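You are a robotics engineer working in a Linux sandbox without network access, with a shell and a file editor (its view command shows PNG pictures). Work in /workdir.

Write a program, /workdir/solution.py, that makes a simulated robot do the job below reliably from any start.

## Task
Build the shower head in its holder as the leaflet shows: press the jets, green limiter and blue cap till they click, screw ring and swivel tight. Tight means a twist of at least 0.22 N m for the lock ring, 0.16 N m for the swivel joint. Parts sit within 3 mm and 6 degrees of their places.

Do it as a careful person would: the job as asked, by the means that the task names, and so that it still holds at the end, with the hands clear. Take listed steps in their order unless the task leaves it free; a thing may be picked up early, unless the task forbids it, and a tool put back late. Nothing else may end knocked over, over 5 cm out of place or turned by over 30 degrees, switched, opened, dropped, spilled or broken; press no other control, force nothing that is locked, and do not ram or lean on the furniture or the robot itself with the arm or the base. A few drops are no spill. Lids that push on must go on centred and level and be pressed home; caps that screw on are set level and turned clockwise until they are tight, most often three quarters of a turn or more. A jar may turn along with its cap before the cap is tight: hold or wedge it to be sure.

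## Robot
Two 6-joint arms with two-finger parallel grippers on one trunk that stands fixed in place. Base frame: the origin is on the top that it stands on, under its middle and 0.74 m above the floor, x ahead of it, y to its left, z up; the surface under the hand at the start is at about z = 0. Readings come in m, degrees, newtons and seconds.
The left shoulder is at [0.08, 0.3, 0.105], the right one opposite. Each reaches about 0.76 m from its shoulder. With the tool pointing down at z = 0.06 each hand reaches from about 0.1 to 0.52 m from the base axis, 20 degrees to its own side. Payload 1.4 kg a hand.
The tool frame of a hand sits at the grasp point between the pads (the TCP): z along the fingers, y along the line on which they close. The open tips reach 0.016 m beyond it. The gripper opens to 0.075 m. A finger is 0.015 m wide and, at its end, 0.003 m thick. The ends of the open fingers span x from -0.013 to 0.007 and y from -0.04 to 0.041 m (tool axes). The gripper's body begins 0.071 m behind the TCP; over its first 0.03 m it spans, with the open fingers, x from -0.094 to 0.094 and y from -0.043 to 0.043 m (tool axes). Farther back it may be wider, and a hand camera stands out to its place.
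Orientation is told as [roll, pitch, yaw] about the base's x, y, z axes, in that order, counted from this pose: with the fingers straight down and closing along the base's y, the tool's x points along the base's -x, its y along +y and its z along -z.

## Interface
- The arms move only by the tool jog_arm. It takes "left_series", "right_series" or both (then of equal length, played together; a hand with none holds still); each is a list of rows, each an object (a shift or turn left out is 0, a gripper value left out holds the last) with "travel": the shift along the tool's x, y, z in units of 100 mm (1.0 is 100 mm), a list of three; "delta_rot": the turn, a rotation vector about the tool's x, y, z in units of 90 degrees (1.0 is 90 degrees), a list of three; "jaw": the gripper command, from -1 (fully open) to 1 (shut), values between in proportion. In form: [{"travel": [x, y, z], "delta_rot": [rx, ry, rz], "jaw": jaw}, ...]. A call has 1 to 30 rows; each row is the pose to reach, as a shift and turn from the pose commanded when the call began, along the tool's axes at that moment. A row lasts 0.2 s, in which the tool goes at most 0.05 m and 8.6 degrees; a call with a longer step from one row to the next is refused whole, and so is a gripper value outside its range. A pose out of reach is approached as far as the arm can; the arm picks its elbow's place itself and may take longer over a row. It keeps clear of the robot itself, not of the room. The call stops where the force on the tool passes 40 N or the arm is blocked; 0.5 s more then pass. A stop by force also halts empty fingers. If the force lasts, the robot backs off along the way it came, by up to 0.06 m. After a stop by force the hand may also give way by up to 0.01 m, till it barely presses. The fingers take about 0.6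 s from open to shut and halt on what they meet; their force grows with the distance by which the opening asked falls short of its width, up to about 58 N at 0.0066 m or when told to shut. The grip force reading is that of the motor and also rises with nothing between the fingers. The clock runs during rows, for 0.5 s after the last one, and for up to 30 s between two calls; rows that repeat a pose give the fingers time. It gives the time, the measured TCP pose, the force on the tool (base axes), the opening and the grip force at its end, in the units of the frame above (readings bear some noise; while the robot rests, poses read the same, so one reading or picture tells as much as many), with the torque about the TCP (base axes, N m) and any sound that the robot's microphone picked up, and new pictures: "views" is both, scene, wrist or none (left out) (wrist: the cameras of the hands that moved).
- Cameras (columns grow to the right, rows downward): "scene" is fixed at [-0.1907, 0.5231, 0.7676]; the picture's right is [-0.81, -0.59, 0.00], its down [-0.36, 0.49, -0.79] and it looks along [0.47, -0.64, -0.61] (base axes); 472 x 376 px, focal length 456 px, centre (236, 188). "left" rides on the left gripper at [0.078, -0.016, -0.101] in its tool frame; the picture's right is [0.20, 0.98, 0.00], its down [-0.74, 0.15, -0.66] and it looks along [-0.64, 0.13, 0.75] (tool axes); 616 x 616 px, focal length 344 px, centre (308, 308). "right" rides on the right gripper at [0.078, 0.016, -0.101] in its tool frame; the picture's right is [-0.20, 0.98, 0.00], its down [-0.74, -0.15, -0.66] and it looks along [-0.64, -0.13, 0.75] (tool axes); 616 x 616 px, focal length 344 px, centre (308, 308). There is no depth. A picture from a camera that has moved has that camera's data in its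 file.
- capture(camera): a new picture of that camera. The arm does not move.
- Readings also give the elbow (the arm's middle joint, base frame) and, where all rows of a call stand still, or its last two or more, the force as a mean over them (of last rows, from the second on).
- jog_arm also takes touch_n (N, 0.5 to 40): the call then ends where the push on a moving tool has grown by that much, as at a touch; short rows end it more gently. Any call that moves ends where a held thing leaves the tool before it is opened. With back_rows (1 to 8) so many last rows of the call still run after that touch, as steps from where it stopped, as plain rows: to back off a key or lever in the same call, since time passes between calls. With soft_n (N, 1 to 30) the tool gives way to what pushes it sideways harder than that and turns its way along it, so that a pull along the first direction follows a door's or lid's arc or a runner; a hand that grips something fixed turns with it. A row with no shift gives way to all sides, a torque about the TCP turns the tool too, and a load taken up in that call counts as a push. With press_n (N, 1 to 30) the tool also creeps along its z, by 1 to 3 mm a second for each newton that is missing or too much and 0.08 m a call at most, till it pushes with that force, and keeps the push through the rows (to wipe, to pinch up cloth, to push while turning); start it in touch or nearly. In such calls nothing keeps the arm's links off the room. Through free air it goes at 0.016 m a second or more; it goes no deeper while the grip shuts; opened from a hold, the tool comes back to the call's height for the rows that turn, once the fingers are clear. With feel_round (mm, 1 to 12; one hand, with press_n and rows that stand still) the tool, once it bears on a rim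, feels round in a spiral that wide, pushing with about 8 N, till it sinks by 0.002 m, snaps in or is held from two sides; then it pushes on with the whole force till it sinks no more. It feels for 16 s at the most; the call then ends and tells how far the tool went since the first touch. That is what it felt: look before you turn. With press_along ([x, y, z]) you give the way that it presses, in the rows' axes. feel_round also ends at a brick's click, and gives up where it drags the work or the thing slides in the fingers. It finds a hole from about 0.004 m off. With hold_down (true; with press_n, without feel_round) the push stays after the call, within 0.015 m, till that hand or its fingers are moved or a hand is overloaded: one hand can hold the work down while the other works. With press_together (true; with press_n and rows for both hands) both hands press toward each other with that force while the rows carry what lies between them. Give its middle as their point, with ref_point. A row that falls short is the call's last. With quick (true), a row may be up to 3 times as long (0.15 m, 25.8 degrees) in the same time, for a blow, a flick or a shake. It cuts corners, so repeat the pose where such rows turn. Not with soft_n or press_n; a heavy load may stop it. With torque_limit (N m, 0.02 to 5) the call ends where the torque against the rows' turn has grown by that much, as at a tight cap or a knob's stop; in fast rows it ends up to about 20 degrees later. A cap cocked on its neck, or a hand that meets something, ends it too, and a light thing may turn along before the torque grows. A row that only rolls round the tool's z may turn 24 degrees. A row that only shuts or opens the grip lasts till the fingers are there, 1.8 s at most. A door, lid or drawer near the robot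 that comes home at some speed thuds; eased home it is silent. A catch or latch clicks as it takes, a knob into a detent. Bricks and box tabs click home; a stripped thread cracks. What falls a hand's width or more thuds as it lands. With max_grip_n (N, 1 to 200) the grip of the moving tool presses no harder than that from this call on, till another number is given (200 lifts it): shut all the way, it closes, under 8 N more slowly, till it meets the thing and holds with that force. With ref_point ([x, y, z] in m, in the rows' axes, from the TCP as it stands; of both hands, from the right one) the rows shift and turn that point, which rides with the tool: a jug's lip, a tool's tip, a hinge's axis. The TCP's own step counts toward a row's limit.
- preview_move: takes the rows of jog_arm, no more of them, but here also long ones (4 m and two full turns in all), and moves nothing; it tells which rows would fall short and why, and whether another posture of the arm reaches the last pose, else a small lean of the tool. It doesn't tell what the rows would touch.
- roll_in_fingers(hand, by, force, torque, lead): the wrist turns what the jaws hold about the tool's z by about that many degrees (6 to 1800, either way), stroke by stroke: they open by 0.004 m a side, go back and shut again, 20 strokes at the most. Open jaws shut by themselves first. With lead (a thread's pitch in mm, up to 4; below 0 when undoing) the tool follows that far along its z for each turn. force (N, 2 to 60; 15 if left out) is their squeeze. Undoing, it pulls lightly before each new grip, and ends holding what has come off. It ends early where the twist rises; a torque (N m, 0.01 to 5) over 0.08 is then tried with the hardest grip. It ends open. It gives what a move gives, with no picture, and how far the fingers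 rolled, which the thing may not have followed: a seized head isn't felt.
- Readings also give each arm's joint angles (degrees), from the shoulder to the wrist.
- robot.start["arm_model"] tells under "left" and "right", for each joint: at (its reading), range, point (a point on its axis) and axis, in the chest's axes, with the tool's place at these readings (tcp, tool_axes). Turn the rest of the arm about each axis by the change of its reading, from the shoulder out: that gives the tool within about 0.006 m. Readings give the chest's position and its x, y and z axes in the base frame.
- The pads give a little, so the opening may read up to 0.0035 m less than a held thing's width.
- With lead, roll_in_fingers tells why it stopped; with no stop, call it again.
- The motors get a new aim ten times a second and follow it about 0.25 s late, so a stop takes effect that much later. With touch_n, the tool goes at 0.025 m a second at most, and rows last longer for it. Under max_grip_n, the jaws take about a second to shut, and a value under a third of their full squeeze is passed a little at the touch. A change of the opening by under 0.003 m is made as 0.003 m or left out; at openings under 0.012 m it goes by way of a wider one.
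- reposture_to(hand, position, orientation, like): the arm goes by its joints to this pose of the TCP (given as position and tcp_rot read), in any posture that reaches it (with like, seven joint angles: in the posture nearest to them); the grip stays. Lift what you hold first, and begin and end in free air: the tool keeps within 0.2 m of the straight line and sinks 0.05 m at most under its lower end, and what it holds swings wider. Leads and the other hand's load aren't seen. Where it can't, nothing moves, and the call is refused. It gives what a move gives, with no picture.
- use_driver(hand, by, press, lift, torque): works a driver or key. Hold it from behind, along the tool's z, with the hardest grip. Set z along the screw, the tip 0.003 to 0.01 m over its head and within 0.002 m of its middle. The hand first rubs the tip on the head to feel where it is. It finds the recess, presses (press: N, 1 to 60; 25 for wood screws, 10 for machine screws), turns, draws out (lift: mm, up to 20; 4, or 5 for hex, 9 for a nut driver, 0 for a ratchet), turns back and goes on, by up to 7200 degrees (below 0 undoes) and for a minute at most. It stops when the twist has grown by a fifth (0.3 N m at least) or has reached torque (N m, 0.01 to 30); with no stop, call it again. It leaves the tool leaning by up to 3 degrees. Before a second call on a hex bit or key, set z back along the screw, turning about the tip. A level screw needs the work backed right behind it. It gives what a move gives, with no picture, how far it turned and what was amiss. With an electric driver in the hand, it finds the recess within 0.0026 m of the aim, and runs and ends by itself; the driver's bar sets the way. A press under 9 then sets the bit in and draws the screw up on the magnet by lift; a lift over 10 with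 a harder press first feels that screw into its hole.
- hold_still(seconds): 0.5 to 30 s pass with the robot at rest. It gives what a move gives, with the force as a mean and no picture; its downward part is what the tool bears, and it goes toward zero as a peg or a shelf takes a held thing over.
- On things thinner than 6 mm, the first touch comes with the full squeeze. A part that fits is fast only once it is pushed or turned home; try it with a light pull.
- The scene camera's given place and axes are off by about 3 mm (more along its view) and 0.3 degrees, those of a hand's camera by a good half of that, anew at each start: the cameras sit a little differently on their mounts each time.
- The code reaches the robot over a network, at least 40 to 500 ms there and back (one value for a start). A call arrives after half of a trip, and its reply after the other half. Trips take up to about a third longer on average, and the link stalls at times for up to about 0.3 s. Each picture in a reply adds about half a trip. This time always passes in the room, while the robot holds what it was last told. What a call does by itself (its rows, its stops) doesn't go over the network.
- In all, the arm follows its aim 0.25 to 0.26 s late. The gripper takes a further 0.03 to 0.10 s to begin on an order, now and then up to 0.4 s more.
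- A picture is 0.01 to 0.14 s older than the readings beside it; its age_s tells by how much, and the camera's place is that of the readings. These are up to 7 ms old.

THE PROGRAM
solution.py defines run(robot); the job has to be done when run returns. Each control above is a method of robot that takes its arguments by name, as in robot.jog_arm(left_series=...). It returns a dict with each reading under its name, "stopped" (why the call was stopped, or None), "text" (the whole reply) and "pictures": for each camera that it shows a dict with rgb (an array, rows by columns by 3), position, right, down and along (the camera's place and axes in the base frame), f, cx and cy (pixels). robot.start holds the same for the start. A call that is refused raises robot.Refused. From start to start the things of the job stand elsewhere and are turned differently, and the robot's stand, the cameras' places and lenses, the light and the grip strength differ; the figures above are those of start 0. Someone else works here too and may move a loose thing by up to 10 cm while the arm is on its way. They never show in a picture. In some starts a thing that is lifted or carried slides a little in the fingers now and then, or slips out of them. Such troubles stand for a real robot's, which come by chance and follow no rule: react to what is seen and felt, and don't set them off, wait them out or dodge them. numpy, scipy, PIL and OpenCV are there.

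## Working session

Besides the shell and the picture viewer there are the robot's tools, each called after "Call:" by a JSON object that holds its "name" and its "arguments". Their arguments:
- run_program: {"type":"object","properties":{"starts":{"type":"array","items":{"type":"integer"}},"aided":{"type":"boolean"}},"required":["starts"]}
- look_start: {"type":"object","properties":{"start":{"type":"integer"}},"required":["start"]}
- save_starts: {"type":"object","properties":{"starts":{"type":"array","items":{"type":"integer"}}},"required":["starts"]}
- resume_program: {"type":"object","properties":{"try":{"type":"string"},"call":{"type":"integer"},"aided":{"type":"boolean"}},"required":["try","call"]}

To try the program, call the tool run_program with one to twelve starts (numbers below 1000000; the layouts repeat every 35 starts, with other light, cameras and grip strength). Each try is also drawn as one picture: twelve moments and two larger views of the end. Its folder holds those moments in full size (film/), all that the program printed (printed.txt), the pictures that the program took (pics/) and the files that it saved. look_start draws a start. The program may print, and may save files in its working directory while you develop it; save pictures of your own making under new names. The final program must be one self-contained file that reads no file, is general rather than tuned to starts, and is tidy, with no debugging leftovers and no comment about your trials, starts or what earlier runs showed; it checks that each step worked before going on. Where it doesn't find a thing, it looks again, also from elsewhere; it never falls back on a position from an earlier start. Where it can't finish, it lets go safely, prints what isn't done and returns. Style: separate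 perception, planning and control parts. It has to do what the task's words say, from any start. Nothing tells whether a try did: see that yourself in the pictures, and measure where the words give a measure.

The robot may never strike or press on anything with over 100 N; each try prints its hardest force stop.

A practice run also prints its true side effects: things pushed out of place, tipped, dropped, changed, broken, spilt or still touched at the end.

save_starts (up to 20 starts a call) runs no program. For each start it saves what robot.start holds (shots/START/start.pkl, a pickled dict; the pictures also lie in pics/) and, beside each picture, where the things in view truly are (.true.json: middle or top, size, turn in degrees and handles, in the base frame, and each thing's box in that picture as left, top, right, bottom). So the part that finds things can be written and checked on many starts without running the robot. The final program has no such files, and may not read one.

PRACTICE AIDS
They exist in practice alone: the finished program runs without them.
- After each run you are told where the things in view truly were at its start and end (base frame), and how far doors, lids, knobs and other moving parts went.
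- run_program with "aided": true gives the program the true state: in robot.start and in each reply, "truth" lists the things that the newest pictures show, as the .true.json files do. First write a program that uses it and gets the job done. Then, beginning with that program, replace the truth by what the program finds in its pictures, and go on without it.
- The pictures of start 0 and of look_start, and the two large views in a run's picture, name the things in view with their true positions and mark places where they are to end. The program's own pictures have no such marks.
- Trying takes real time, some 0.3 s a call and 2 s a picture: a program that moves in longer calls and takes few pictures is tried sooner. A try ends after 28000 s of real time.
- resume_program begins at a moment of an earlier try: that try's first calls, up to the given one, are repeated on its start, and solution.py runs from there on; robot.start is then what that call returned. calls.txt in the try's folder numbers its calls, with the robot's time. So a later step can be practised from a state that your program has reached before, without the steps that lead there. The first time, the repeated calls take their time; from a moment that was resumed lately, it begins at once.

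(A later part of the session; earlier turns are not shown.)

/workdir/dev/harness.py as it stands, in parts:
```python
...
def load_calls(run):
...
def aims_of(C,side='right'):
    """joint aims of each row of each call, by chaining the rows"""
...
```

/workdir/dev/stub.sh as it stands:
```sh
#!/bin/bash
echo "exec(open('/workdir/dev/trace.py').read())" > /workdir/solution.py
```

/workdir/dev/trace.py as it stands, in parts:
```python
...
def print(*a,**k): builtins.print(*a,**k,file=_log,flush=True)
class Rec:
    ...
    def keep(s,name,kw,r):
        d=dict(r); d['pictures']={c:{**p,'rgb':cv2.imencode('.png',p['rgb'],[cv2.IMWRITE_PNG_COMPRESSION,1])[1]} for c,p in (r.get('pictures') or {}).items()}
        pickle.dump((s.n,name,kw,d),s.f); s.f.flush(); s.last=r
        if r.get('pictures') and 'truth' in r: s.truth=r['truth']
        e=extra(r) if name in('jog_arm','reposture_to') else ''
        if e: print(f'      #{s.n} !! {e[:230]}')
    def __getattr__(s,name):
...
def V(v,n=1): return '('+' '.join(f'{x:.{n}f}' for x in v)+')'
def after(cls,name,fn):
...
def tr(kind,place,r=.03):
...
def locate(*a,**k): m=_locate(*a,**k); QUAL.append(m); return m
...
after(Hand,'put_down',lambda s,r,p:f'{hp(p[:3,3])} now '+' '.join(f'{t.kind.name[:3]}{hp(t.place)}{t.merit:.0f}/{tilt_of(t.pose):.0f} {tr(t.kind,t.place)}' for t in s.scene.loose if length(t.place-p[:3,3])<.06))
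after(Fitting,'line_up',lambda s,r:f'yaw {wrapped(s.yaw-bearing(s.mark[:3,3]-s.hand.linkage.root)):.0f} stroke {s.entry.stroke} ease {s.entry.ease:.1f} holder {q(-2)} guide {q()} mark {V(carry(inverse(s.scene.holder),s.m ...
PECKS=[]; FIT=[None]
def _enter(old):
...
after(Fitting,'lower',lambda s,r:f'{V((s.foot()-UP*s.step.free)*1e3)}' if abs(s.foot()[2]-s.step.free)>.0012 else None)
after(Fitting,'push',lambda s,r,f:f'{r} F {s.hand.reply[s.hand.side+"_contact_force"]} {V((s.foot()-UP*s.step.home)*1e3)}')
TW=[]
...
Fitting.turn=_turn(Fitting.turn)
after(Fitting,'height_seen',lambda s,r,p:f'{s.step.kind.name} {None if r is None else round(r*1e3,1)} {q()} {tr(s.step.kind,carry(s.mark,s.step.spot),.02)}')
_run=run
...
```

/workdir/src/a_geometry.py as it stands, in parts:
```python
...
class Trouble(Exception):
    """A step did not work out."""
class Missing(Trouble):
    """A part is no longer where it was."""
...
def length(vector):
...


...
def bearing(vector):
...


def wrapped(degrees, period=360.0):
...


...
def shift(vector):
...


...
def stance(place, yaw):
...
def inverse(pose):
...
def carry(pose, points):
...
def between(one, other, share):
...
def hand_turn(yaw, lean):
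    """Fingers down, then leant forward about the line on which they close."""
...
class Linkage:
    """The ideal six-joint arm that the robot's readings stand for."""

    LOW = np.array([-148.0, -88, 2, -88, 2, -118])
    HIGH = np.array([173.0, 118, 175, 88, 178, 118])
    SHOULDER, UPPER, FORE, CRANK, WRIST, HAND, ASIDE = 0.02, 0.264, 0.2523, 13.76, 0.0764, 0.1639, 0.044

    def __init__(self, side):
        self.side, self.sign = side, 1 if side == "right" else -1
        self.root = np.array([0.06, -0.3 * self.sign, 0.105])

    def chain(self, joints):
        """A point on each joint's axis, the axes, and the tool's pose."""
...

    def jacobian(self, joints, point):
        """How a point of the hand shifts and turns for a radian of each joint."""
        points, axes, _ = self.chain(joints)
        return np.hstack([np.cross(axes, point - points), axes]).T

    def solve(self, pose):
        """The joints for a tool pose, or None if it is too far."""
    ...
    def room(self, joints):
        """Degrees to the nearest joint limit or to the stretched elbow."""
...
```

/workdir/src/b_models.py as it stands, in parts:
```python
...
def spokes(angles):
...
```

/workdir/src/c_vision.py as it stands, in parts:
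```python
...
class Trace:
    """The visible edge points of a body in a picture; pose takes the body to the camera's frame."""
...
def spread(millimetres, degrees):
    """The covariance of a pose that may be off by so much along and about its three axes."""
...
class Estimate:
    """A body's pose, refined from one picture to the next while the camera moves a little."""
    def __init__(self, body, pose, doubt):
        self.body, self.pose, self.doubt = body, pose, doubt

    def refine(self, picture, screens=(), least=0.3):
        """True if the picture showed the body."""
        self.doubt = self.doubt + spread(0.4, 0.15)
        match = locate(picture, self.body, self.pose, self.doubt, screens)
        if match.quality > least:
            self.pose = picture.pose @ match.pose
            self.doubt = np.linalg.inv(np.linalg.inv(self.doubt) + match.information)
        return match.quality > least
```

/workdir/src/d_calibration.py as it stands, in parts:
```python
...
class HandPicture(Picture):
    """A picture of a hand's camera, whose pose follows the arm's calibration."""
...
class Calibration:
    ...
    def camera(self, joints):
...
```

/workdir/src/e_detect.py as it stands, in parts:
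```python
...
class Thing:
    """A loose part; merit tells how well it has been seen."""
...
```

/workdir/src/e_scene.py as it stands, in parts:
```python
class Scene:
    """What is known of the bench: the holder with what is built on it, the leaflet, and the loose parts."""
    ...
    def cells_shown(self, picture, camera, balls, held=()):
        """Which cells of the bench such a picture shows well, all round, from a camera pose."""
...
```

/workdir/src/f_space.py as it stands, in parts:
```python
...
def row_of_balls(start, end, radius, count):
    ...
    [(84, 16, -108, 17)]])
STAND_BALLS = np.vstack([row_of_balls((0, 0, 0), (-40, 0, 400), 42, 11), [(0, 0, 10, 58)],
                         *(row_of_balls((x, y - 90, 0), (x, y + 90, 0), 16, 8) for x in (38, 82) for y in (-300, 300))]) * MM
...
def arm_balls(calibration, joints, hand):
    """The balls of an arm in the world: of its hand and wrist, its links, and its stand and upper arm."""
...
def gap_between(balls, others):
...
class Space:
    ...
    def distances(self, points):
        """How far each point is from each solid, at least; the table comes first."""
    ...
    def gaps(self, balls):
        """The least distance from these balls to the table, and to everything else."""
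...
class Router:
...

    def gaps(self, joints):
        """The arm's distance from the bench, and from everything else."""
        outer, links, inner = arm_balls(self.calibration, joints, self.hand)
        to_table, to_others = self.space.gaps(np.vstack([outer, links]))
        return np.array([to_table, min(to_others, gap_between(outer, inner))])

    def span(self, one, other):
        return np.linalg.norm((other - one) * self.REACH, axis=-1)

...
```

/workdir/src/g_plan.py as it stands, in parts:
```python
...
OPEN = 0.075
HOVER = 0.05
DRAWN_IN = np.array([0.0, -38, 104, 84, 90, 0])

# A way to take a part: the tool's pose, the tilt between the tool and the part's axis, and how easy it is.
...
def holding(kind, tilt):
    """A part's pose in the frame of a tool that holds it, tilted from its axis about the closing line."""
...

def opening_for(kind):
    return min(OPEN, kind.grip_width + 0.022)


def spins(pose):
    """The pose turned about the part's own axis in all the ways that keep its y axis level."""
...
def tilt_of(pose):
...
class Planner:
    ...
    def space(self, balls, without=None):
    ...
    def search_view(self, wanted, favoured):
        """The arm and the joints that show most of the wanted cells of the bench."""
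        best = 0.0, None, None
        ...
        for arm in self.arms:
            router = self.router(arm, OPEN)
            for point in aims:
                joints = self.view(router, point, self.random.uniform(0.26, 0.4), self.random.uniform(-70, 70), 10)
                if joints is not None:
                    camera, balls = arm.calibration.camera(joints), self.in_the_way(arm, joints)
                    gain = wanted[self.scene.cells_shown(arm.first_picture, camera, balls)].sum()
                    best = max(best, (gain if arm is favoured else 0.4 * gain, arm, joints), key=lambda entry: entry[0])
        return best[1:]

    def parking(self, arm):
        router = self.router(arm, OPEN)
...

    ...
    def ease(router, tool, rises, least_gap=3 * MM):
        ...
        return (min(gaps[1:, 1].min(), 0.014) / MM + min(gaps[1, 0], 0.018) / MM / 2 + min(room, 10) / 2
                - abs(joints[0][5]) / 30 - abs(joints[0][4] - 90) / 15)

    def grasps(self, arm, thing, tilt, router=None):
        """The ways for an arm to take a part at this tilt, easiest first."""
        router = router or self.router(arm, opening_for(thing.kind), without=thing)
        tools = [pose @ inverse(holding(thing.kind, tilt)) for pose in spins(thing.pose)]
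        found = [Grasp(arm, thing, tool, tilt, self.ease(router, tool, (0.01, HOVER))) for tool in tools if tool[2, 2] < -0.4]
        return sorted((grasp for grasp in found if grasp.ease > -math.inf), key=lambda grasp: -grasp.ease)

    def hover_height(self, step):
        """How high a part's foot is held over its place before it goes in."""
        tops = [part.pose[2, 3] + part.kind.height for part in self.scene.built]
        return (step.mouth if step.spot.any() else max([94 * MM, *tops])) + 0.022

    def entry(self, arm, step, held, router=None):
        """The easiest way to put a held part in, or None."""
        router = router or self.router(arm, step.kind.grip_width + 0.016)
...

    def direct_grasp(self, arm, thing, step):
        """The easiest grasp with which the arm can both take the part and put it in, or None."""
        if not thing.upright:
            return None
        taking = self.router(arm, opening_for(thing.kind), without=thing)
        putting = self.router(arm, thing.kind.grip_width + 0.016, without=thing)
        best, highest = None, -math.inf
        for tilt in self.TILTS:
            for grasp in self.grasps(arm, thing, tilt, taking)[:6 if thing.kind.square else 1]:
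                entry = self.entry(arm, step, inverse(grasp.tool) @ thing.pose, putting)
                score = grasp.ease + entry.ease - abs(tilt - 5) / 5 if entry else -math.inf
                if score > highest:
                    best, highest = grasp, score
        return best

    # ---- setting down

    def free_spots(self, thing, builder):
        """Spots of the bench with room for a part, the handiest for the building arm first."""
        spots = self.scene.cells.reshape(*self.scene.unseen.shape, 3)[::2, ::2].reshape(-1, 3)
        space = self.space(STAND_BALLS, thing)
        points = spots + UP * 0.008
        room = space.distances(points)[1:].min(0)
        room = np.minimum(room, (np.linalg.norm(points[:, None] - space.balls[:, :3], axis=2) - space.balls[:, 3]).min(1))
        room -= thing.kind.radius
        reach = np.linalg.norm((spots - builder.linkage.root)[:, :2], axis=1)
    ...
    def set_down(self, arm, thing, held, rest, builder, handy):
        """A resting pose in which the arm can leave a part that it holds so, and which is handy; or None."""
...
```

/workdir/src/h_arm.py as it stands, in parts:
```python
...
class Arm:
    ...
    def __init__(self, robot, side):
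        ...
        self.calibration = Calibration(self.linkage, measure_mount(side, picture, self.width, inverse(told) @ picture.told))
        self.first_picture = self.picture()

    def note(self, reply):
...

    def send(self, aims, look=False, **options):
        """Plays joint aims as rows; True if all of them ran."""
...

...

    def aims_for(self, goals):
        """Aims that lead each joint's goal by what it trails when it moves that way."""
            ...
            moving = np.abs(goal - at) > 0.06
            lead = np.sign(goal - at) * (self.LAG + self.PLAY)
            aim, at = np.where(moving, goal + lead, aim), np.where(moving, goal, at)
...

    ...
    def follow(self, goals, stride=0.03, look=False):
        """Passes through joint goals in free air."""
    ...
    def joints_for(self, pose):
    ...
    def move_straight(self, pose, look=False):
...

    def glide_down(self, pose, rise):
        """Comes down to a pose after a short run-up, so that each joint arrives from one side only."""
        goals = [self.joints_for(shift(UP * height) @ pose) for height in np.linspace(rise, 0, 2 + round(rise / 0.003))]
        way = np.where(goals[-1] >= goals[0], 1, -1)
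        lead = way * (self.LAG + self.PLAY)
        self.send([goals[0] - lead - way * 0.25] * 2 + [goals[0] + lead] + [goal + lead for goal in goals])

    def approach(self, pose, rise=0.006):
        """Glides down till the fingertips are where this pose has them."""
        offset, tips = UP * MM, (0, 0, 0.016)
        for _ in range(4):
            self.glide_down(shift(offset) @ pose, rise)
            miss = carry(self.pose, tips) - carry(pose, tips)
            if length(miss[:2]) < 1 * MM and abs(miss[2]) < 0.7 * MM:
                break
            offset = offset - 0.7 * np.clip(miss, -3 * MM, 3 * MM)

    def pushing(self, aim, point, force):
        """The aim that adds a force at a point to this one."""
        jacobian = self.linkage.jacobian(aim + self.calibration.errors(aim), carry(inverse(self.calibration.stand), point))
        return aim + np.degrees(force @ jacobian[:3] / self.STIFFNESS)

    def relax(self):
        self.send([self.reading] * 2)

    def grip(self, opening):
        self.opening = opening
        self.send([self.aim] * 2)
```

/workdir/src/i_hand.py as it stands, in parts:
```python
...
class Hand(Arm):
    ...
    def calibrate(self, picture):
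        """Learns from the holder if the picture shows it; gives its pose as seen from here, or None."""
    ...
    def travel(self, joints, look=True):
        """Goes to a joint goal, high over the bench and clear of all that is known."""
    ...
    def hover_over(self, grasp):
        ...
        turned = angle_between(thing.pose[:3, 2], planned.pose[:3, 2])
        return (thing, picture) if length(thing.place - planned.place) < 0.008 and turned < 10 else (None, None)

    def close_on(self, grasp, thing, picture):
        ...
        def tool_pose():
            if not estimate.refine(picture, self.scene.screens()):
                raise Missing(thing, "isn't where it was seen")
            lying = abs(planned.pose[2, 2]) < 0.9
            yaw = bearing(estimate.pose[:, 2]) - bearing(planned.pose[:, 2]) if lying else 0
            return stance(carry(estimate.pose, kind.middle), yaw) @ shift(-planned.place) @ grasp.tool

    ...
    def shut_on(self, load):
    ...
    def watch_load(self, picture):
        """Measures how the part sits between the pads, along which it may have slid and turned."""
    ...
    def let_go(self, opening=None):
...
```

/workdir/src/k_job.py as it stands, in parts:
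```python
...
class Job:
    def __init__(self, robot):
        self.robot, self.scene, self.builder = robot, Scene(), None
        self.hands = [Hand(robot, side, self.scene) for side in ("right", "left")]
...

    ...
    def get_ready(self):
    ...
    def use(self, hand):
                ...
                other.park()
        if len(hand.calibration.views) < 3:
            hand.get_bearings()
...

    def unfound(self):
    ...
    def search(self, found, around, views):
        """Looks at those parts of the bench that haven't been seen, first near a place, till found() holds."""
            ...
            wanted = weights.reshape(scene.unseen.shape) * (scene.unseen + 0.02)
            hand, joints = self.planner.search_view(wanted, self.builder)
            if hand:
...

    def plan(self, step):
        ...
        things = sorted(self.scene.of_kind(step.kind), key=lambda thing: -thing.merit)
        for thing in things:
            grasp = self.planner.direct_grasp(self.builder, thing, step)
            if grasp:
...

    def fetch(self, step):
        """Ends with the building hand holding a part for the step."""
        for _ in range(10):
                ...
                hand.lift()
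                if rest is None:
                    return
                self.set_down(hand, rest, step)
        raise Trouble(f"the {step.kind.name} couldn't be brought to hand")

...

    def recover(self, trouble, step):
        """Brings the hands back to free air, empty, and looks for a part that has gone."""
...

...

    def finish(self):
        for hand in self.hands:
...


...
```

```bash
cd /workdir; export OMP_NUM_THREADS=1; cat > tmp/t.py <<'EOF'
exec(open('/workdir/dev/harness.py').read())
L=Linkage('right')
for run in ['029_start0','029_start1','029_start2','029_start3','027']:
    C=load_calls(run); A=aims_of(C); R=[]; F=[]; prev=None
    for n,(name,kw,d) in sorted(C.items()):
        if 'right_position' not in d: continue
        q=np.delete(d['right_joint angles'],2)
        if n in A and all(x is not None for x in A[n]) and not d['stopped'] and abs(d['right_contact_force'][2])<2.2 and prev is not None:
            a=np.array(A[n])
            if len(a)==7 and np.abs(a[0]-a[1]).max()<1e-6: R.append(np.r_[a[-1]-q,np.sign(a[2]-a[1])])
            elif len(a)>4:
                mv=a[-1]-a[-4]; F.append(np.r_[a[-1]-q,np.sign(mv)*(np.abs(a[-1]-prev)>3)*(np.abs(mv)>.3)])
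        prev=q
    for nm,Z in(('glide',np.array(R)),('long ',np.array(F))):
        print(run,nm,' | '.join(' '.join((f'{np.median(Z[Z[:,6+j]==s,j]):+.2f}~{Z[Z[:,6+j]==s,j].std():.2f}' if (Z[:,6+j]==s).sum()>2 else '     -    ') for s in(1,-1)) for j in range(6)))
C=load_calls('029_start2'); A=aims_of(C)
for n in range(22,29): print(n,A[n][0],A[n][-1],A[n][-1]-np.delete(C[n][2]['right_joint angles'],2))
EOF
python3 tmp/t.py
```

```text
029_start0 glide +0.37~0.16      -     | +0.43~0.16 -0.92~0.34 | +0.51~0.44      -     |      -     -0.57~0.32 | +0.48~0.05 -0.48~0.08 | +0.26~0.11      -    
029_start0 long  +0.13~2.31 -0.30~0.30 | +0.39~1.87 -0.42~0.33 | +0.46~7.21 -0.55~0.65 | +0.44~4.45 -0.61~0.28 | +0.44~0.17 -0.58~0.71 | +0.34~0.38 -0.49~0.80
029_start1 glide +0.18~0.17 -0.43~0.08 | +0.45~0.61      -     | +0.59~0.71      -     |      -     -0.66~0.32 | +0.41~0.13 -0.66~0.42 | +0.35~0.27 +0.20~0.08
029_start1 long  +0.19~0.19 -0.13~0.37 | +0.48~0.52 -0.66~0.46 | +0.49~0.51 -0.55~0.55 | +0.44~0.33 -0.43~0.35 | +0.46~0.32 -0.42~0.24 | +0.72~0.44 -0.12~0.45
029_start2 glide -0.09~0.25      -     | +0.59~0.26 -0.81~0.22 | +0.72~0.35      -     |      -     -0.64~0.21 | +0.21~0.13      -     | +0.48~0.17      -    
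029_start2 long  +0.14~7.00 -0.11~0.27 | +0.60~10.79 -0.37~0.25 | +0.43~0.29 -0.70~3.66 | +0.36~4.70 -0.34~0.26 | +0.42~1.53 -0.38~0.18 | +0.35~0.93 -0.32~0.27
029_start3 glide +0.25~0.10 +0.07~0.12 | +0.53~0.27      -     | +0.39~0.44      -     |      -     -0.29~0.38 | +0.35~0.24 +0.44~0.43 | +0.40~0.18 +0.06~0.15
029_start3 long  +0.31~0.24 -0.09~0.33 | +1.09~0.36 -0.72~0.27 | +0.46~0.44 -0.45~0.69 | +0.28~0.47 -0.42~0.33 | +0.58~0.36 -0.04~0.57 | +0.53~0.29 -0.22~0.31
027 glide +0.25~0.13 -0.41~0.27 | +0.51~0.41      -     | +0.54~0.54      -     |      -     -0.59~0.26 | +0.32~0.13 -0.34~0.14 | +0.45~0.31 -0.37~0.29
027 long  +0.24~0.19 -0.32~0.29 | +0.42~0.49 -0.58~0.43 | +0.37~0.42 -0.57~0.61 | +0.49~0.28 -0.44~0.41 | +0.47~0.14 -0.49~0.19 | +0.35~0.25 -0.34~0.37
22 [ 17.06 -19.78 129.59  75.14  83.7   30.23] [25.14 28.41 85.11 77.51 90.78 -1.53] [-0.36  0.71  0.41 -0.09  0.28 -0.43]
23 [24.96 28.73 86.02 75.67 90.78 -1.53] [24.71 29.22 86.87 74.13 89.87 -1.59] [-0.59  0.52  1.17 -0.67 -0.23 -0.29]
24 [24.47 28.01 86.34 74.46 91.1  -1.83] [25.62 29.96 89.24 71.02 89.87 -0.71] [-0.18  0.66  1.44 -1.18 -0.33  0.29]
25 [24.13 27.77 86.7  74.33 91.16 -2.17] [25.27 29.73 89.6  70.89 89.93 -1.04] [-0.33  0.63  1.4  -1.11 -0.47  0.16]
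26 [23.91 27.6  86.96 74.24 91.2  -2.38] [25.06 29.56 89.85 70.8  89.97 -1.26] [-0.34  0.76  1.15 -1.   -0.53  0.14]
27 [23.75 27.79 86.67 74.33 91.23 -2.55] [24.89 29.75 89.57 70.89 90.   -1.42] [-0.31  0.75  0.97 -0.71 -0.3   0.38]
28 [23.87 27.75 86.73 74.32 91.21 -2.43] [25.01 29.71 89.63 70.87 89.97 -1.3 ] [-0.19  0.71  0.93 -0.73 -0.33  0.4 ]
```

```bash
cd /workdir; cp -r src old/src_029; python3 - <<'EOF'
import re
def sub(f,a,b,c=1):
    s=open(f'/workdir/src/{f}.py').read(); assert s.count(a)>=1,(f,a); open(f'/workdir/src/{f}.py','w').write(s.replace(a,b) if c==0 else s.replace(a,b,c))
def between_(f,a,b,new):
    s=open(f'/workdir/src/{f}.py').read(); i=s.index(a); j=s.index(b,i) if b else len(s); open(f'/workdir/src/{f}.py','w').write(s[:i]+new+s[j:])

# ---- space
sub('f_space','row_of_balls((0, 0, 0), (-40, 0, 400), 42, 11)','row_of_balls((0, 0, 0), (-60, 0, 600), 42, 16)')
between_('f_space','    def gaps(self, joints):','    def span','''    def gaps(self, joints):
        """The arm's distance from the bench, and from everything else. The wrist must not cross the stand's axis."""
        outer, links, inner = arm_balls(self.calibration, joints, self.hand)
        to_table, to_others = self.space.gaps(np.vstack([outer, links]))
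        to_axis = self.calibration.linkage.wrist_reach(joints) - 0.03
        return np.array([to_table, min(to_others, gap_between(outer, inner) - 0.014, to_axis)])

''')
sub('a_geometry','''    LOW = np.array([-148.0, -88, 2, -88, 2, -118])
    HIGH = np.array([173.0, 118, 175, 88, 178, 118])''','''    LOW = np.array([-120.0, -88, 2, -88, 2, -118])
    HIGH = np.array([120.0, 118, 175, 88, 178, 118])''')
sub('a_geometry','''    def jacobian(self''','''    def wrist_reach(self, joints):
        """How far out from the stand's axis the wrist is."""
        slopes = np.sin(np.radians(np.cumsum(joints[1:4]) - (0, self.CRANK, 0)))
        return self.SHOULDER + slopes @ (self.UPPER, self.FORE, self.WRIST)

    def jacobian(self''')

# ---- plan
sub('g_plan','cells_shown(arm.first_picture, camera','cells_shown(frame_of_view, camera')
sub('g_plan','''            router = self.router(arm, OPEN)
            for point in aims:''','''            router, frame_of_view = self.router(arm, OPEN), arm.field_of_view(OPEN)
            for point in aims:''')
sub('g_plan','''    def parking(self, arm):''','''    def vantage(self, arm, tool, body, pose, shunned=()):
        """Joints near a tool pose from which the camera shows a body well, past what the hand holds; or None."""
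        router, picture = self.router(arm, arm.width, arm.load), arm.field_of_view(arm.width)
        screens = [screen for screen in self.scene.screens() if screen[0] is not body and not (
            screen[0] is HOLDER and body in (PLATE, STEM))]
        best, highest = None, 0.0
        for aside, rise in ((0, 0), (0, 0.03), (0.03, 0), (0.055, 0.01), (0.08, 0.025), (0.11, 0.05)):
            for out in spokes(np.arange(8 if aside else 1) * math.tau / 8):
                moved = shift(aside * out + rise * UP) @ tool
                joints = arm.calibration.solve(moved)
                if arm.linkage.room(joints) < 2 or (router.gaps(joints) < (0.015, 0.008)).any() or any(
                        router.span(joints, other) < 0.03 for other in shunned):
                    continue
                back = inverse(arm.calibration.camera(joints))
                held = [(arm.load.kind.body, moved @ arm.load.pose)] if arm.load else []
                count = Trace(picture, body, back @ pose, [(screen, back @ at) for screen, at in screens + held]).count
                score = math.sqrt(count) * (1 - 2.5 * (aside + rise))
                if score > highest:
                    best, highest = joints, score
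        return best

    def parking(self, arm):''')
between_('g_plan','    def grasps(self','    def hover_height','''    def grasps(self, arm, thing, tilt, router=None):
        """The ways for an arm to take a part at this tilt, easiest first. The camera should see the part."""
        router, found = router or self.router(arm, opening_for(thing.kind), without=thing), []
        for pose in spins(thing.pose):
            tool = pose @ inverse(holding(thing.kind, tilt))
            ease = self.ease(router, tool, (0.01, HOVER)) if tool[2, 2] < -0.4 else -math.inf
            if ease > -math.inf:
                eye = (tool @ arm.calibration.mount)[:3, 3]
                sight = np.vstack([np.linspace(eye + UP * rise, thing.place, 14)[:-2] for rise in (0, HOVER)])
                hidden = router.space.distances(sight)[1:].min() < 4 * MM
                found.append(Grasp(arm, thing, tool, tilt, ease - 10 * hidden))
        return sorted(found, key=lambda grasp: -grasp.ease)

''')
between_('g_plan','    def direct_grasp','    # ---- setting down','''    def direct_grasp(self, arm, thing, step):
        """The best grasp with which the arm can both take the part and put it in, or None."""
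        if not thing.upright:
            return None
        taking = self.router(arm, opening_for(thing.kind), without=thing)
        putting = self.router(arm, thing.kind.grip_width + 0.016, without=thing)
        found = []
        for tilt in self.TILTS:
            for grasp in self.grasps(arm, thing, tilt, taking)[:6 if thing.kind.square else 1]:
                entry = self.entry(arm, step, inverse(grasp.tool) @ thing.pose, putting)
                if entry:
                    found.append(grasp._replace(ease=grasp.ease + entry.ease - tilt_cost(tilt)))
        return max(found, key=lambda grasp: grasp.ease, default=None)

    def best_hold(self, arm, step, hold, width):
        """The best way to come at a part that is in its place: its pose in the tool's frame, and the entry."""
        router = self.router(arm, width)
        found = [(tilt, self.entry(arm, step, hold(step.kind, tilt), router)) for tilt in self.TILTS]
        found = [(tilt, entry) for tilt, entry in found if entry]
        if not found:
            raise Trouble(f"the {step.kind.name} can't be reached in its place")
        tilt, entry = max(found, key=lambda each: each[1].ease - tilt_cost(each[0]))
        return hold(step.kind, tilt), entry

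''')
sub('g_plan','''def opening_for(kind):''','''def pressing(kind, tilt):
    """A part's pose in the frame of a tool whose shut fingertips are just over its top."""
    corner = -math.copysign(min(abs(tilt), 5), tilt) * MM
    return inverse(shift(UP * (kind.height + 4 * MM)) @ hand_turn(0, tilt) @ shift((corner, 0, -TIPS[2])))


def tilt_cost(tilt):
    return abs(tilt - 5) / 8 + (tilt / 14) ** 2


def opening_for(kind):''')
sub('g_plan','''HOVER = 0.05
''','''HOVER = 0.05
TIPS = np.array([0, 0, 0.0163])
''')
sub('g_plan','''- abs(joints[0][5]) / 30 - abs(joints[0][4] - 90) / 15)''','''- abs(joints[0][5]) / 30 - abs(joints[0][4] - 90) / 15 - 14 * calibration.linkage.wrist_reach(joints[0]) ** 2)''')

# ---- arm
sub('h_arm','''        self.first_picture = self.picture()
''','')
sub('h_arm','''    def send(self''','''    def field_of_view(self, width):
        """A picture that serves only to tell what the camera can see past fingers opened so far."""
        return HandPicture(self.robot.start["pictures"][self.side], self.calibration, self.joints, width)

    def send(self''')
between_('h_arm','    def glide_down','    def pushing','''    def glide_down(self, pose, rise):
        """Comes down to a pose after a short run-up, so that each joint arrives from one side only."""
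        goals = [self.joints_for(shift(UP * height) @ pose) for height in np.linspace(rise, 0, 2 + round(rise / 0.003))]
        way = np.where(goals[-1] >= goals[0], 1, -1)
        lead = way * self.trailing(goals[0])
        run_up = [goals[0] - lead - way * 0.25] * 2 + [goals[0] + share * lead for share in (0, 0.6, 1)]
        self.send(run_up + [goal + lead for goal in goals])

    def sink(self, depth):
        """Goes on downward from where a glide has ended."""
        self.send([self.aim + self.joints_for(shift(-UP * depth) @ self.pose) - self.joints_for(self.pose)] * 2)

    def approach(self, pose, rise=0.006):
        """Brings the fingertips down to where this pose has them, without going too deep."""
        offset = UP * 1.5 * MM
        self.glide_down(shift(offset) @ pose, rise)
        for count in range(8):
            miss = carry(self.pose, TIPS) - carry(pose, TIPS)
            if length(miss[:2]) > (1 + count / 5) * MM or miss[2] < -0.8 * MM:
                offset = offset - 0.7 * np.clip(miss - UP * MM, -3 * MM, 3 * MM)
                self.glide_down(shift(offset) @ pose, rise)
            elif miss[2] > 0.9 * MM:
                self.sink(min(0.85 * miss[2], 3 * MM))
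            else:
                break

''')
sub('h_arm','lead = np.sign(goal - at) * (self.LAG + self.PLAY)','lead = np.sign(goal - at) * self.trailing(goal)')
sub('h_arm','''    def aims_for(self''','''    def trailing(self, joints):
        """How far each joint stays behind its aim; the shoulder's friction grows with the reach."""
        return self.LAG + self.PLAY + (0, self.linkage.wrist_reach(joints) - 0.27, 0, 0, 0, 0)

    def aims_for(self''')

# ---- hand
sub('i_hand','''        return (thing, picture) if length(thing.place - planned.place) < 0.008 and turned < 10 else (None, None)''',
'''        router = self.planner.router(self, self.opening, without=thing)
        free = self.planner.ease(router, grasp.tool, (0.01, HOVER), 1 * MM) > -math.inf
        return (thing, picture) if free and length(thing.place - planned.place) < 0.008 and turned < 10 else (None, None)''')
sub('i_hand','''            if not estimate.refine(picture, self.scene.screens()):
                raise Missing(thing, "isn't where it was seen")
''','''            estimate.refine(picture, self.scene.screens())
            if estimate.match.count > 15 and estimate.match.quality < 0.2:
                raise Missing(thing, "isn't where it was seen")
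''')
sub('c_vision','self.body, self.pose, self.doubt = body, pose, doubt','self.body, self.pose, self.doubt, self.match = body, pose, doubt, None')
sub('c_vision','        match = locate(picture, self.body, self.pose, self.doubt, screens)','        match = self.match = locate(picture, self.body, self.pose, self.doubt, screens)')
EOF
cat > src/j_fit.py <<'EOF'
# =============================================================================
# Control: putting a part in
# =============================================================================

class Fitting:
    """One step of the leaflet, from the moment that a hand holds the part.

    mark is the plate's pose as the hand has last seen it; held and yaw tell how the hand comes at the part.
    """

    def __init__(self, hand, step):
        self.hand, self.step, self.scene, self.planner = hand, step, hand.scene, hand.planner
        self.mark, self.entry, self.held = self.scene.holder @ self.scene.plate, None, None
        self.offset, self.yaw, self.height = np.zeros(3), 0.0, step.free
        self.part = Thing(step.kind, self.mark @ shift(step.spot + UP * step.home))
        self.hover = self.planner.hover_height(step)
        self.fast = False

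    def part_pose(self, height, turn=0.0):
        return stance(carry(self.mark, self.step.spot) + self.offset + UP * height, self.yaw + turn)

    def tool_pose(self, height, turn=0.0):
        return self.part_pose(height, turn) @ inverse(self.held)

    def foot(self):
        """Where the foot of the held part is, from the middle of its place at the level of the bench."""
        return (self.hand.pose @ self.held)[:3, 3] - carry(self.mark, self.step.spot)

    def plan_on(self, held, entry):
        self.held, self.entry, self.offset = held, entry, np.zeros(3)
        self.yaw = entry.yaw + wrapped(bearing(self.mark[:, 0]) - bearing(self.scene.holder[:, 0]))

    # ---- looking

    def sight_mark(self, picture):
        """Finds the plate, which has some play in the holder, by what the part is to be lined up with."""
        seen = self.hand.calibrate(picture)
        holder, doubt = (self.scene.holder, picture.doubt(self.scene.holder)) if seen is None else (seen, 0)
        body, at = self.step.guide
        guide = Estimate(body, holder @ self.scene.plate @ at, spread((0.6, 0.6, 0.1), (0.05, 0.05, 0.6)) + doubt)
        found = guide.refine(picture, [screen for screen in self.hand.screens()[1:] if screen[0] is not body], 0.4)
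        if not found and seen is None:
            return
        top = UP * max(self.step.mouth - at[2, 3], 0)
        place = carry(guide.pose, top) - UP * at[2, 3] - top
        self.mark = stance(place, bearing((guide.pose if body is PLATE else holder @ self.scene.plate)[:, 0]))
        if found and seen is not None and body is not SWIVEL.body:
            plate = inverse(stance(holder[:3, 3], bearing(holder[:, 0]))) @ self.mark
            self.scene.plate = between(self.scene.plate, stance(plate[:3, 3] * (1, 1, 0), bearing(plate[:, 0])), 0.5)

    def look_from_near(self, tool, body, pose, shunned=()):
        """A picture of a body on the holder from near a tool pose."""
        joints = self.planner.vantage(self.hand, tool, body, pose, shunned)
        self.hand.travel(self.hand.joints_for(tool) if joints is None else joints)
        picture = self.hand.picture()
        if self.hand.load:
            self.hand.watch_load(picture)
        self.sight_mark(picture)
        return picture

    def in_place(self):
        """Looks whether the part sits in its place, fast or not, and notes how high."""
        step, hand, tried = self.step, self.hand, []
        if self.part not in self.scene.built:
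            self.scene.built.append(self.part)
        for _ in range(3):
            picture = self.look_from_near(hand.pose, step.kind.body, self.part.pose, tried)
            tried.append(hand.joints)
            expected = self.mark @ shift(step.spot + UP * (step.home if self.fast else self.height))
            part = Estimate(step.kind.body, expected, spread((0.7, 0.7, 2.5), (1, 1, 2)))
            screens = [screen for screen in self.scene.screens() if screen[0] is not part.body]
            if part.refine(picture, screens, 0.3 if step.kind.chrome else 0.45) and part.match.count > 20:
                self.height = (part.pose - self.mark)[2, 3]
                if step.home - 2.5 * MM < self.height < (step.home if self.fast else step.free) + 2.5 * MM:
                    return True
        self.scene.built.remove(self.part)
        return False

    # ---- putting in

    def line_up(self):
        """Carries the part over its place and measures both."""
        hand, (body, at) = self.hand, self.step.guide
        for count in range(4):
            entry = self.planner.entry(hand, self.step, hand.load.pose)
            if not entry:
                raise Trouble(f"the {self.step.kind.name} can't be put in as it is held")
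            self.plan_on(hand.load.pose, entry)
            if count == 0:
                self.look_from_near(self.tool_pose(self.hover), body, self.mark @ at)
                continue
            hand.travel(hand.joints_for(self.tool_pose(self.hover)))
            hand.watch_load(hand.picture())
            if tilt_of(hand.pose @ hand.load.pose) < 4:
                break
        self.plan_on(hand.load.pose, self.entry)

    def enter(self):
        """Dips the part at its place and around it till it passes the rim."""
        hand, step = self.hand, self.step
        depth = min(6 * MM, step.mouth - step.free + 2 * MM)
        rings = [radius * MM * out for radius, count in ((0, 3), (1.1, 6), (2.2, 10))
                 for out in spokes(np.arange(count) * math.tau / count)]
        hand.move_straight(self.tool_pose(step.mouth + 9 * MM))
        trailing = np.zeros(3)
        for aside in rings:
            self.offset = aside - trailing
            hand.glide_down(self.tool_pose(step.mouth - depth), depth + 5 * MM)
            foot = self.foot()
            if foot[2] < step.mouth - min(3.2 * MM, step.mouth - step.free - 1.2 * MM) or self.clicked():
                self.offset = foot * (1, 1, 0)
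                return
            trailing = trailing + 0.5 * (foot - aside) * (1, 1, 0)
        self.offset = np.zeros(3)
        raise Trouble(f"the {step.kind.name} doesn't go in")

    def lower(self):
        """Slides the part down as far as it goes freely."""
        hand, step = self.hand, self.step
        if self.foot()[2] > step.free + 6 * MM:
            hand.move_straight(self.tool_pose(step.free + 4 * MM))
        for depth, turn in ((2, 0), (4, 3), (4, -3), (6, 0)):
            if self.foot()[2] < step.free + 1.2 * MM:
                return
            hand.send(hand.aims_for([hand.joints_for(self.tool_pose(step.free - depth * MM, turn))] * 2))
        if self.foot()[2] > step.free + 2.5 * MM:
            raise Trouble(f"the {step.kind.name} sticks on its way down")

    def leave(self):
        """Opens the fingers and goes up till they are clear of the part."""
        hand, step = self.hand, self.step
        hand.let_go(step.kind.grip_width + 0.016)
        hand.rise(self.hover - step.home + (0.01 if step.spot.any() else -0.01))

    def put_in(self):
        step = self.step
        self.line_up()
        self.hand.sounds.clear()
        self.enter()
        self.lower()
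        if step.fixing == "snap":
            self.push(range(9, 25, 3))
        elif step.fixing == "screw":
            self.turn(self.foot()[2], self.entry.stroke)
        self.leave()
        self.fast = step.fixing == "rest" or (step.fixing == "snap" and self.clicked())

    # ---- making fast

    def come_down(self, hold, opening):
        """Brings the empty hand down to the part in its place."""
        hand = self.hand
        hand.opening = opening
        self.plan_on(*self.planner.best_hold(hand, self.step, hold, opening))
        above = self.tool_pose(self.height + 0.025)
        hand.travel(hand.joints_for(above))
        picture, kind = hand.picture(), self.step.kind
        self.sight_mark(picture)
        part = Estimate(kind.body, self.part_pose(self.height), spread((1, 1, 1), (0.5, 0.5, 1)))
        if part.refine(picture, [screen for screen in self.scene.screens() if screen[0] is not kind.body]):
            self.mark = shift((part.pose - self.part_pose(self.height))[:3, 3]) @ self.mark
        hand.move_straight(self.tool_pose(self.height + 0.008))
        hand.approach(self.tool_pose(self.height))

    def secure(self):
        if self.step.fixing == "screw":
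            self.screw()
        else:
            self.press_from_above()

    def clicked(self):
        return any("snap" in sound or "click" in sound for sound in self.hand.sounds)

    def push(self, forces):
        """Pushes straight down, harder each time, till the part clicks."""
        hand = self.hand
        joints, point = hand.joints, carry(self.mark, self.step.spot) + UP * self.step.free
        for force in forces:
            if self.clicked() or not hand.send([hand.pushing(joints, point, -UP * force)] * 2):
                break

    def press_from_above(self):
        """Presses the part with the tips of the shut fingers."""
        hand = self.hand
        self.come_down(pressing, 0)
        hand.glide_down(self.tool_pose(self.height - 6 * MM), 0.006)
        self.push(range(12, 37, 4))
        hand.relax()
        hand.rise(0.03)
        hand.grip(opening_for(self.step.kind))
        self.fast = self.clicked()

    def screw(self):
        """Turns the part clockwise, stroke by stroke, till it is tight."""
        hand, step, opening = self.hand, self.step, self.step.kind.grip_width + 0.014
        self.come_down(holding, opening)
        total = 0.0
        while total < 2200:
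            hand.shut_on(Thing(step.kind, self.held))
            self.offset = self.foot() * (1, 1, 0)
            turned, self.fast = self.turn(self.foot()[2], self.entry.stroke)
            if self.fast:
                return self.leave()
            total += turned
            self.height, self.offset = max(self.height - PITCH * turned / 360, step.home), np.zeros(3)
            hand.let_go(opening)
            hand.follow([hand.joints_for(self.tool_pose(self.height + 3 * MM, -back)) for back in np.r_[turned:0:-10, 0]])
            hand.approach(self.tool_pose(self.height), 0.003)
        raise Trouble(f"the {step.kind.name} doesn't get tight")

    def turn(self, height, stroke):
        """One stroke under a light push; gives how far the hand turned and whether the part is tight."""
        hand = self.hand

        def aims(turns):
            goals = [hand.joints_for(self.tool_pose(height - PITCH * turn / 360, -turn)) for turn in turns]
            return [hand.pushing(aim, self.part_pose(height)[:3, 3], -3 * UP) for aim in hand.aims_for(goals)]

        def turned():
            return wrapped(self.yaw - bearing((hand.pose @ self.held)[:, 0]))

        if hand.send(aims(range(5, stroke + 1, 5)), torque_limit=0.17):
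            return turned(), False
        self.offset, twists = self.foot() * (1, 1, 0), []
        for turn in np.arange(turned() + 2, stroke + 6, 2):
            hand.send(aims([turn]) * 2)
            twists.append(hand.torque[2])
            if twists[-1] > self.step.twist + 0.23:
                return turned(), True
            if len(twists) > 5 and max(twists[-4:]) < 0.15:
                break
        return max(turned(), 10), len(twists) > 8 and np.median(twists[-8:]) > self.step.twist + 0.1
EOF
python3 - <<'EOF'
def between_(f,a,b,new):
    s=open(f'/workdir/src/{f}.py').read(); i=s.index(a); j=s.index(b,i) if b else len(s); open(f'/workdir/src/{f}.py','w').write(s[:i]+new+s[j:])
def sub(f,a,b,c=1):
    s=open(f'/workdir/src/{f}.py').read(); assert s.count(a)>=1,(f,a); open(f'/workdir/src/{f}.py','w').write(s.replace(a,b) if c==0 else s.replace(a,b,c))
between_('k_job','        for thing in things:\n            grasp = self','        for thing in things:\n            relay','''        grasps = [self.planner.direct_grasp(hand, thing, step) for thing in things for hand in self.hands]
        if any(grasps):
            return max(filter(None, grasps), key=lambda grasp: grasp.ease + 4 * (grasp.arm is self.active)), None
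''')
sub('k_job','self.robot, self.scene, self.builder = robot, Scene(), None','self.robot, self.scene, self.builder, self.active = robot, Scene(), None, None')
sub('k_job','''        if len(hand.calibration.views) < 3:''','''        self.active = hand
        if len(hand.calibration.views) < 3:''')
sub('k_job','search_view(wanted, self.builder)','search_view(wanted, self.active)')
sub('k_job','"""Ends with the building hand holding a part for the step."""','"""Gives a hand that holds a part for the step."""')
sub('k_job','''                if rest is None:
                    return
''','''                if rest is None:
                    return hand
''')
between_('k_job','    def recover(','    def finish','''    def free_hands(self, step):
        """Brings the hands back to free air, empty."""
        for hand in self.hands:
            if hand.pose[2, 3] < 0.2:
                hand.rise(HOVER)
            if hand.load:
                self.set_down(hand, step.kind.rests[0], step)

    def carry_out(self, step):
        """Takes a part, puts it in and makes it fast, looking after each of these and mending what went wrong."""
        fitting = trouble = None
        for _ in range(12):
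            try:
                if trouble:
                    self.free_hands(step)
                if fitting and self.use(fitting.hand) and fitting.in_place():
                    if fitting.fast:
                        return
                    fitting.secure()
                else:
                    if fitting or isinstance(trouble, Missing):
                        self.scene.unseen[:] = True
                        near = trouble.thing.place if isinstance(trouble, Missing) else fitting.part.place
                        fitting = None
                        self.search(lambda: step.kind not in self.unfound(), near, 8)
                    fitting = Fitting(self.fetch(step), step)
                    fitting.put_in()
                trouble = None
            except Trouble as new_trouble:
                trouble = new_trouble
                print(f"Trying again: {trouble}.")
        raise trouble or Trouble(f"the {step.kind.name} doesn't get fast in its place")

    def build(self):
        self.get_ready()
        while self.to_do:
            self.carry_out(self.to_do[0])
            self.to_do.pop(0)

''')
s=open('/workdir/dev/trace.py').read()
i=s.index("after(Fitting,'height_seen'"); j=s.index('\n',i)
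s=s[:i]+"""after(Fitting,'in_place',lambda s,r:f'{s.step.kind.name} {r} fast {s.fast} h {(s.height-s.step.home)*1e3:.1f} {q()} {tr(s.step.kind,carry(s.mark,s.step.spot),.02)}')
after(Fitting,'sight_mark',lambda s,r,p:f'holder {q(-2)} guide {q()} mark {V(carry(inverse(s.scene.holder),s.mark[:3,3])*1e3)} plate {V(s.scene.plate[:2,3]*1e3)} {bearing(s.scene.plate[:,0]):.1f}')
after(Fitting,'come_down',lambda s,r,*a:f'tilt {180-tilt_of(s.held):.0f} stroke {s.entry.stroke} {q()} mark {V(carry(inverse(s.scene.holder),s.mark[:3,3])*1e3)}')"""+s[j:]
s=s.replace(""" holder {q(-2)} guide {q()} mark {V(carry(inverse(s.scene.holder),s.mark[:3,3])*1e3)} plate {V(s.scene.plate[:2,3]*1e3)} {bearing(s.scene.plate[:,0]):.1f}')
PECKS""","""')
PECKS""")
s=s.replace("f'{r} F {","f'{s.clicked()} F {")
s=s.replace("""        if e: print(""","""        if e and e!='heard: snap' and 'torque grew' not in e: print(""")
open('/workdir/dev/trace.py','w').write(s)
EOF
dev/stub.sh
```

```text
(no output)
```

Call:
{"name": "run_program", "arguments": {"starts": [0,2], "aided": true}}

```text
start 0: the program ran to its end; ended at 1011 s after 474 calls; force stops 0; side effects: none; picture: runs/031_start0/film.png
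truly, at the start (base frame, m): water spreader middle [0.205, 0.003, 0.007], turned -6.0 degrees; back shell middle [0.333, -0.458, 0.024], turned -99.0 degrees; grit filter middle [0.276, -0.101, 0.011], turned -126.0 degrees; jet insert middle [0.138, -0.223, 0.01], turned -20.0 degrees; jet insert middle [0.398, 0.168, 0.01], turned -61.0 degrees; jet insert middle [0.158, -0.088, 0.01], turned 179.0 degrees; jet insert middle [0.18, -0.166, 0.01], turned 125.0 degrees; lock ring middle [0.462, -0.468, 0.006], turned -149.0 degrees; flow limiter middle [0.236, -0.438, 0.008], turned 113.0 degrees; dust cap middle [0.377, -0.01, 0.009], turned 96.0 degrees; shower face plate middle [0.31, -0.258, 0.053], turned -90.0 degrees; leaflet middle [0.578, -0.191, 0.133], turned -94.0 degrees
truly, at the end (base frame, m): back shell middle [0.31, -0.259, 0.044], turned -91.0 degrees; jet insert middle [0.276, -0.292, 0.023], turned -81.0 degrees; lock ring middle [0.31, -0.258, 0.074], turned -80.0 degrees; swivel joint middle [0.31, -0.258, 0.111], turned -120.0 degrees; dust cap middle [0.31, -0.258, 0.142], turned 60.0 degrees; shower face plate middle [0.31, -0.258, 0.053], turned -91.0 degrees; leaflet middle [0.578, -0.191, 0.133], turned -94.0 degrees

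start 2: the program ran to its end; ended at 1249 s after 583 calls; force stops 0; side effects: none; picture: runs/031_start2/film.png
truly, at the start (base frame, m): water spreader middle [0.357, -0.038, 0.007], turned -156.0 degrees; back shell middle [0.265, -0.424, 0.024], turned -91.0 degrees; jet insert middle [0.41, 0.159, 0.01], turned -34.0 degrees; jet insert middle [0.249, 0.055, 0.01], turned 94.0 degrees; jet insert middle [0.143, -0.239, 0.01], turned 173.0 degrees; jet insert middle [0.317, 0.063, 0.01], turned -159.0 degrees; swivel joint middle [0.144, -0.477, 0.016], turned -178.0 degrees; dust cap middle [0.234, -0.02, 0.009], turned 103.0 degrees; shower face plate middle [0.31, -0.208, 0.053], turned -90.0 degrees; leaflet middle [0.599, -0.227, 0.133], turned -91.0 degrees
truly, at the end (base frame, m): water spreader middle [0.31, -0.208, 0.041], turned 175.0 degrees; back shell middle [0.31, -0.208, 0.044], turned -1.0 degrees; grit filter middle [0.31, -0.208, 0.137], turned -83.0 degrees; jet insert middle [0.276, -0.242, 0.023], turned -31.0 degrees; jet insert middle [0.344, -0.175, 0.023], turned 62.0 degrees; jet insert middle [0.344, -0.243, 0.023], turned 145.0 degrees; jet insert middle [0.277, -0.174, 0.023], turned -97.0 degrees; lock ring middle [0.31, -0.208, 0.074], turned 20.0 degrees; flow limiter middle [0.31, -0.208, 0.096], turned -44.0 degrees; swivel joint middle [0.31, -0.208, 0.111], turned 171.0 degrees; dust cap middle [0.31, -0.208, 0.142], turned 63.0 degrees; shower face plate middle [0.31, -0.208, 0.053], turned -91.0 degrees; leaflet middle [0.599, -0.227, 0.133], turned -91.0 degrees
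```

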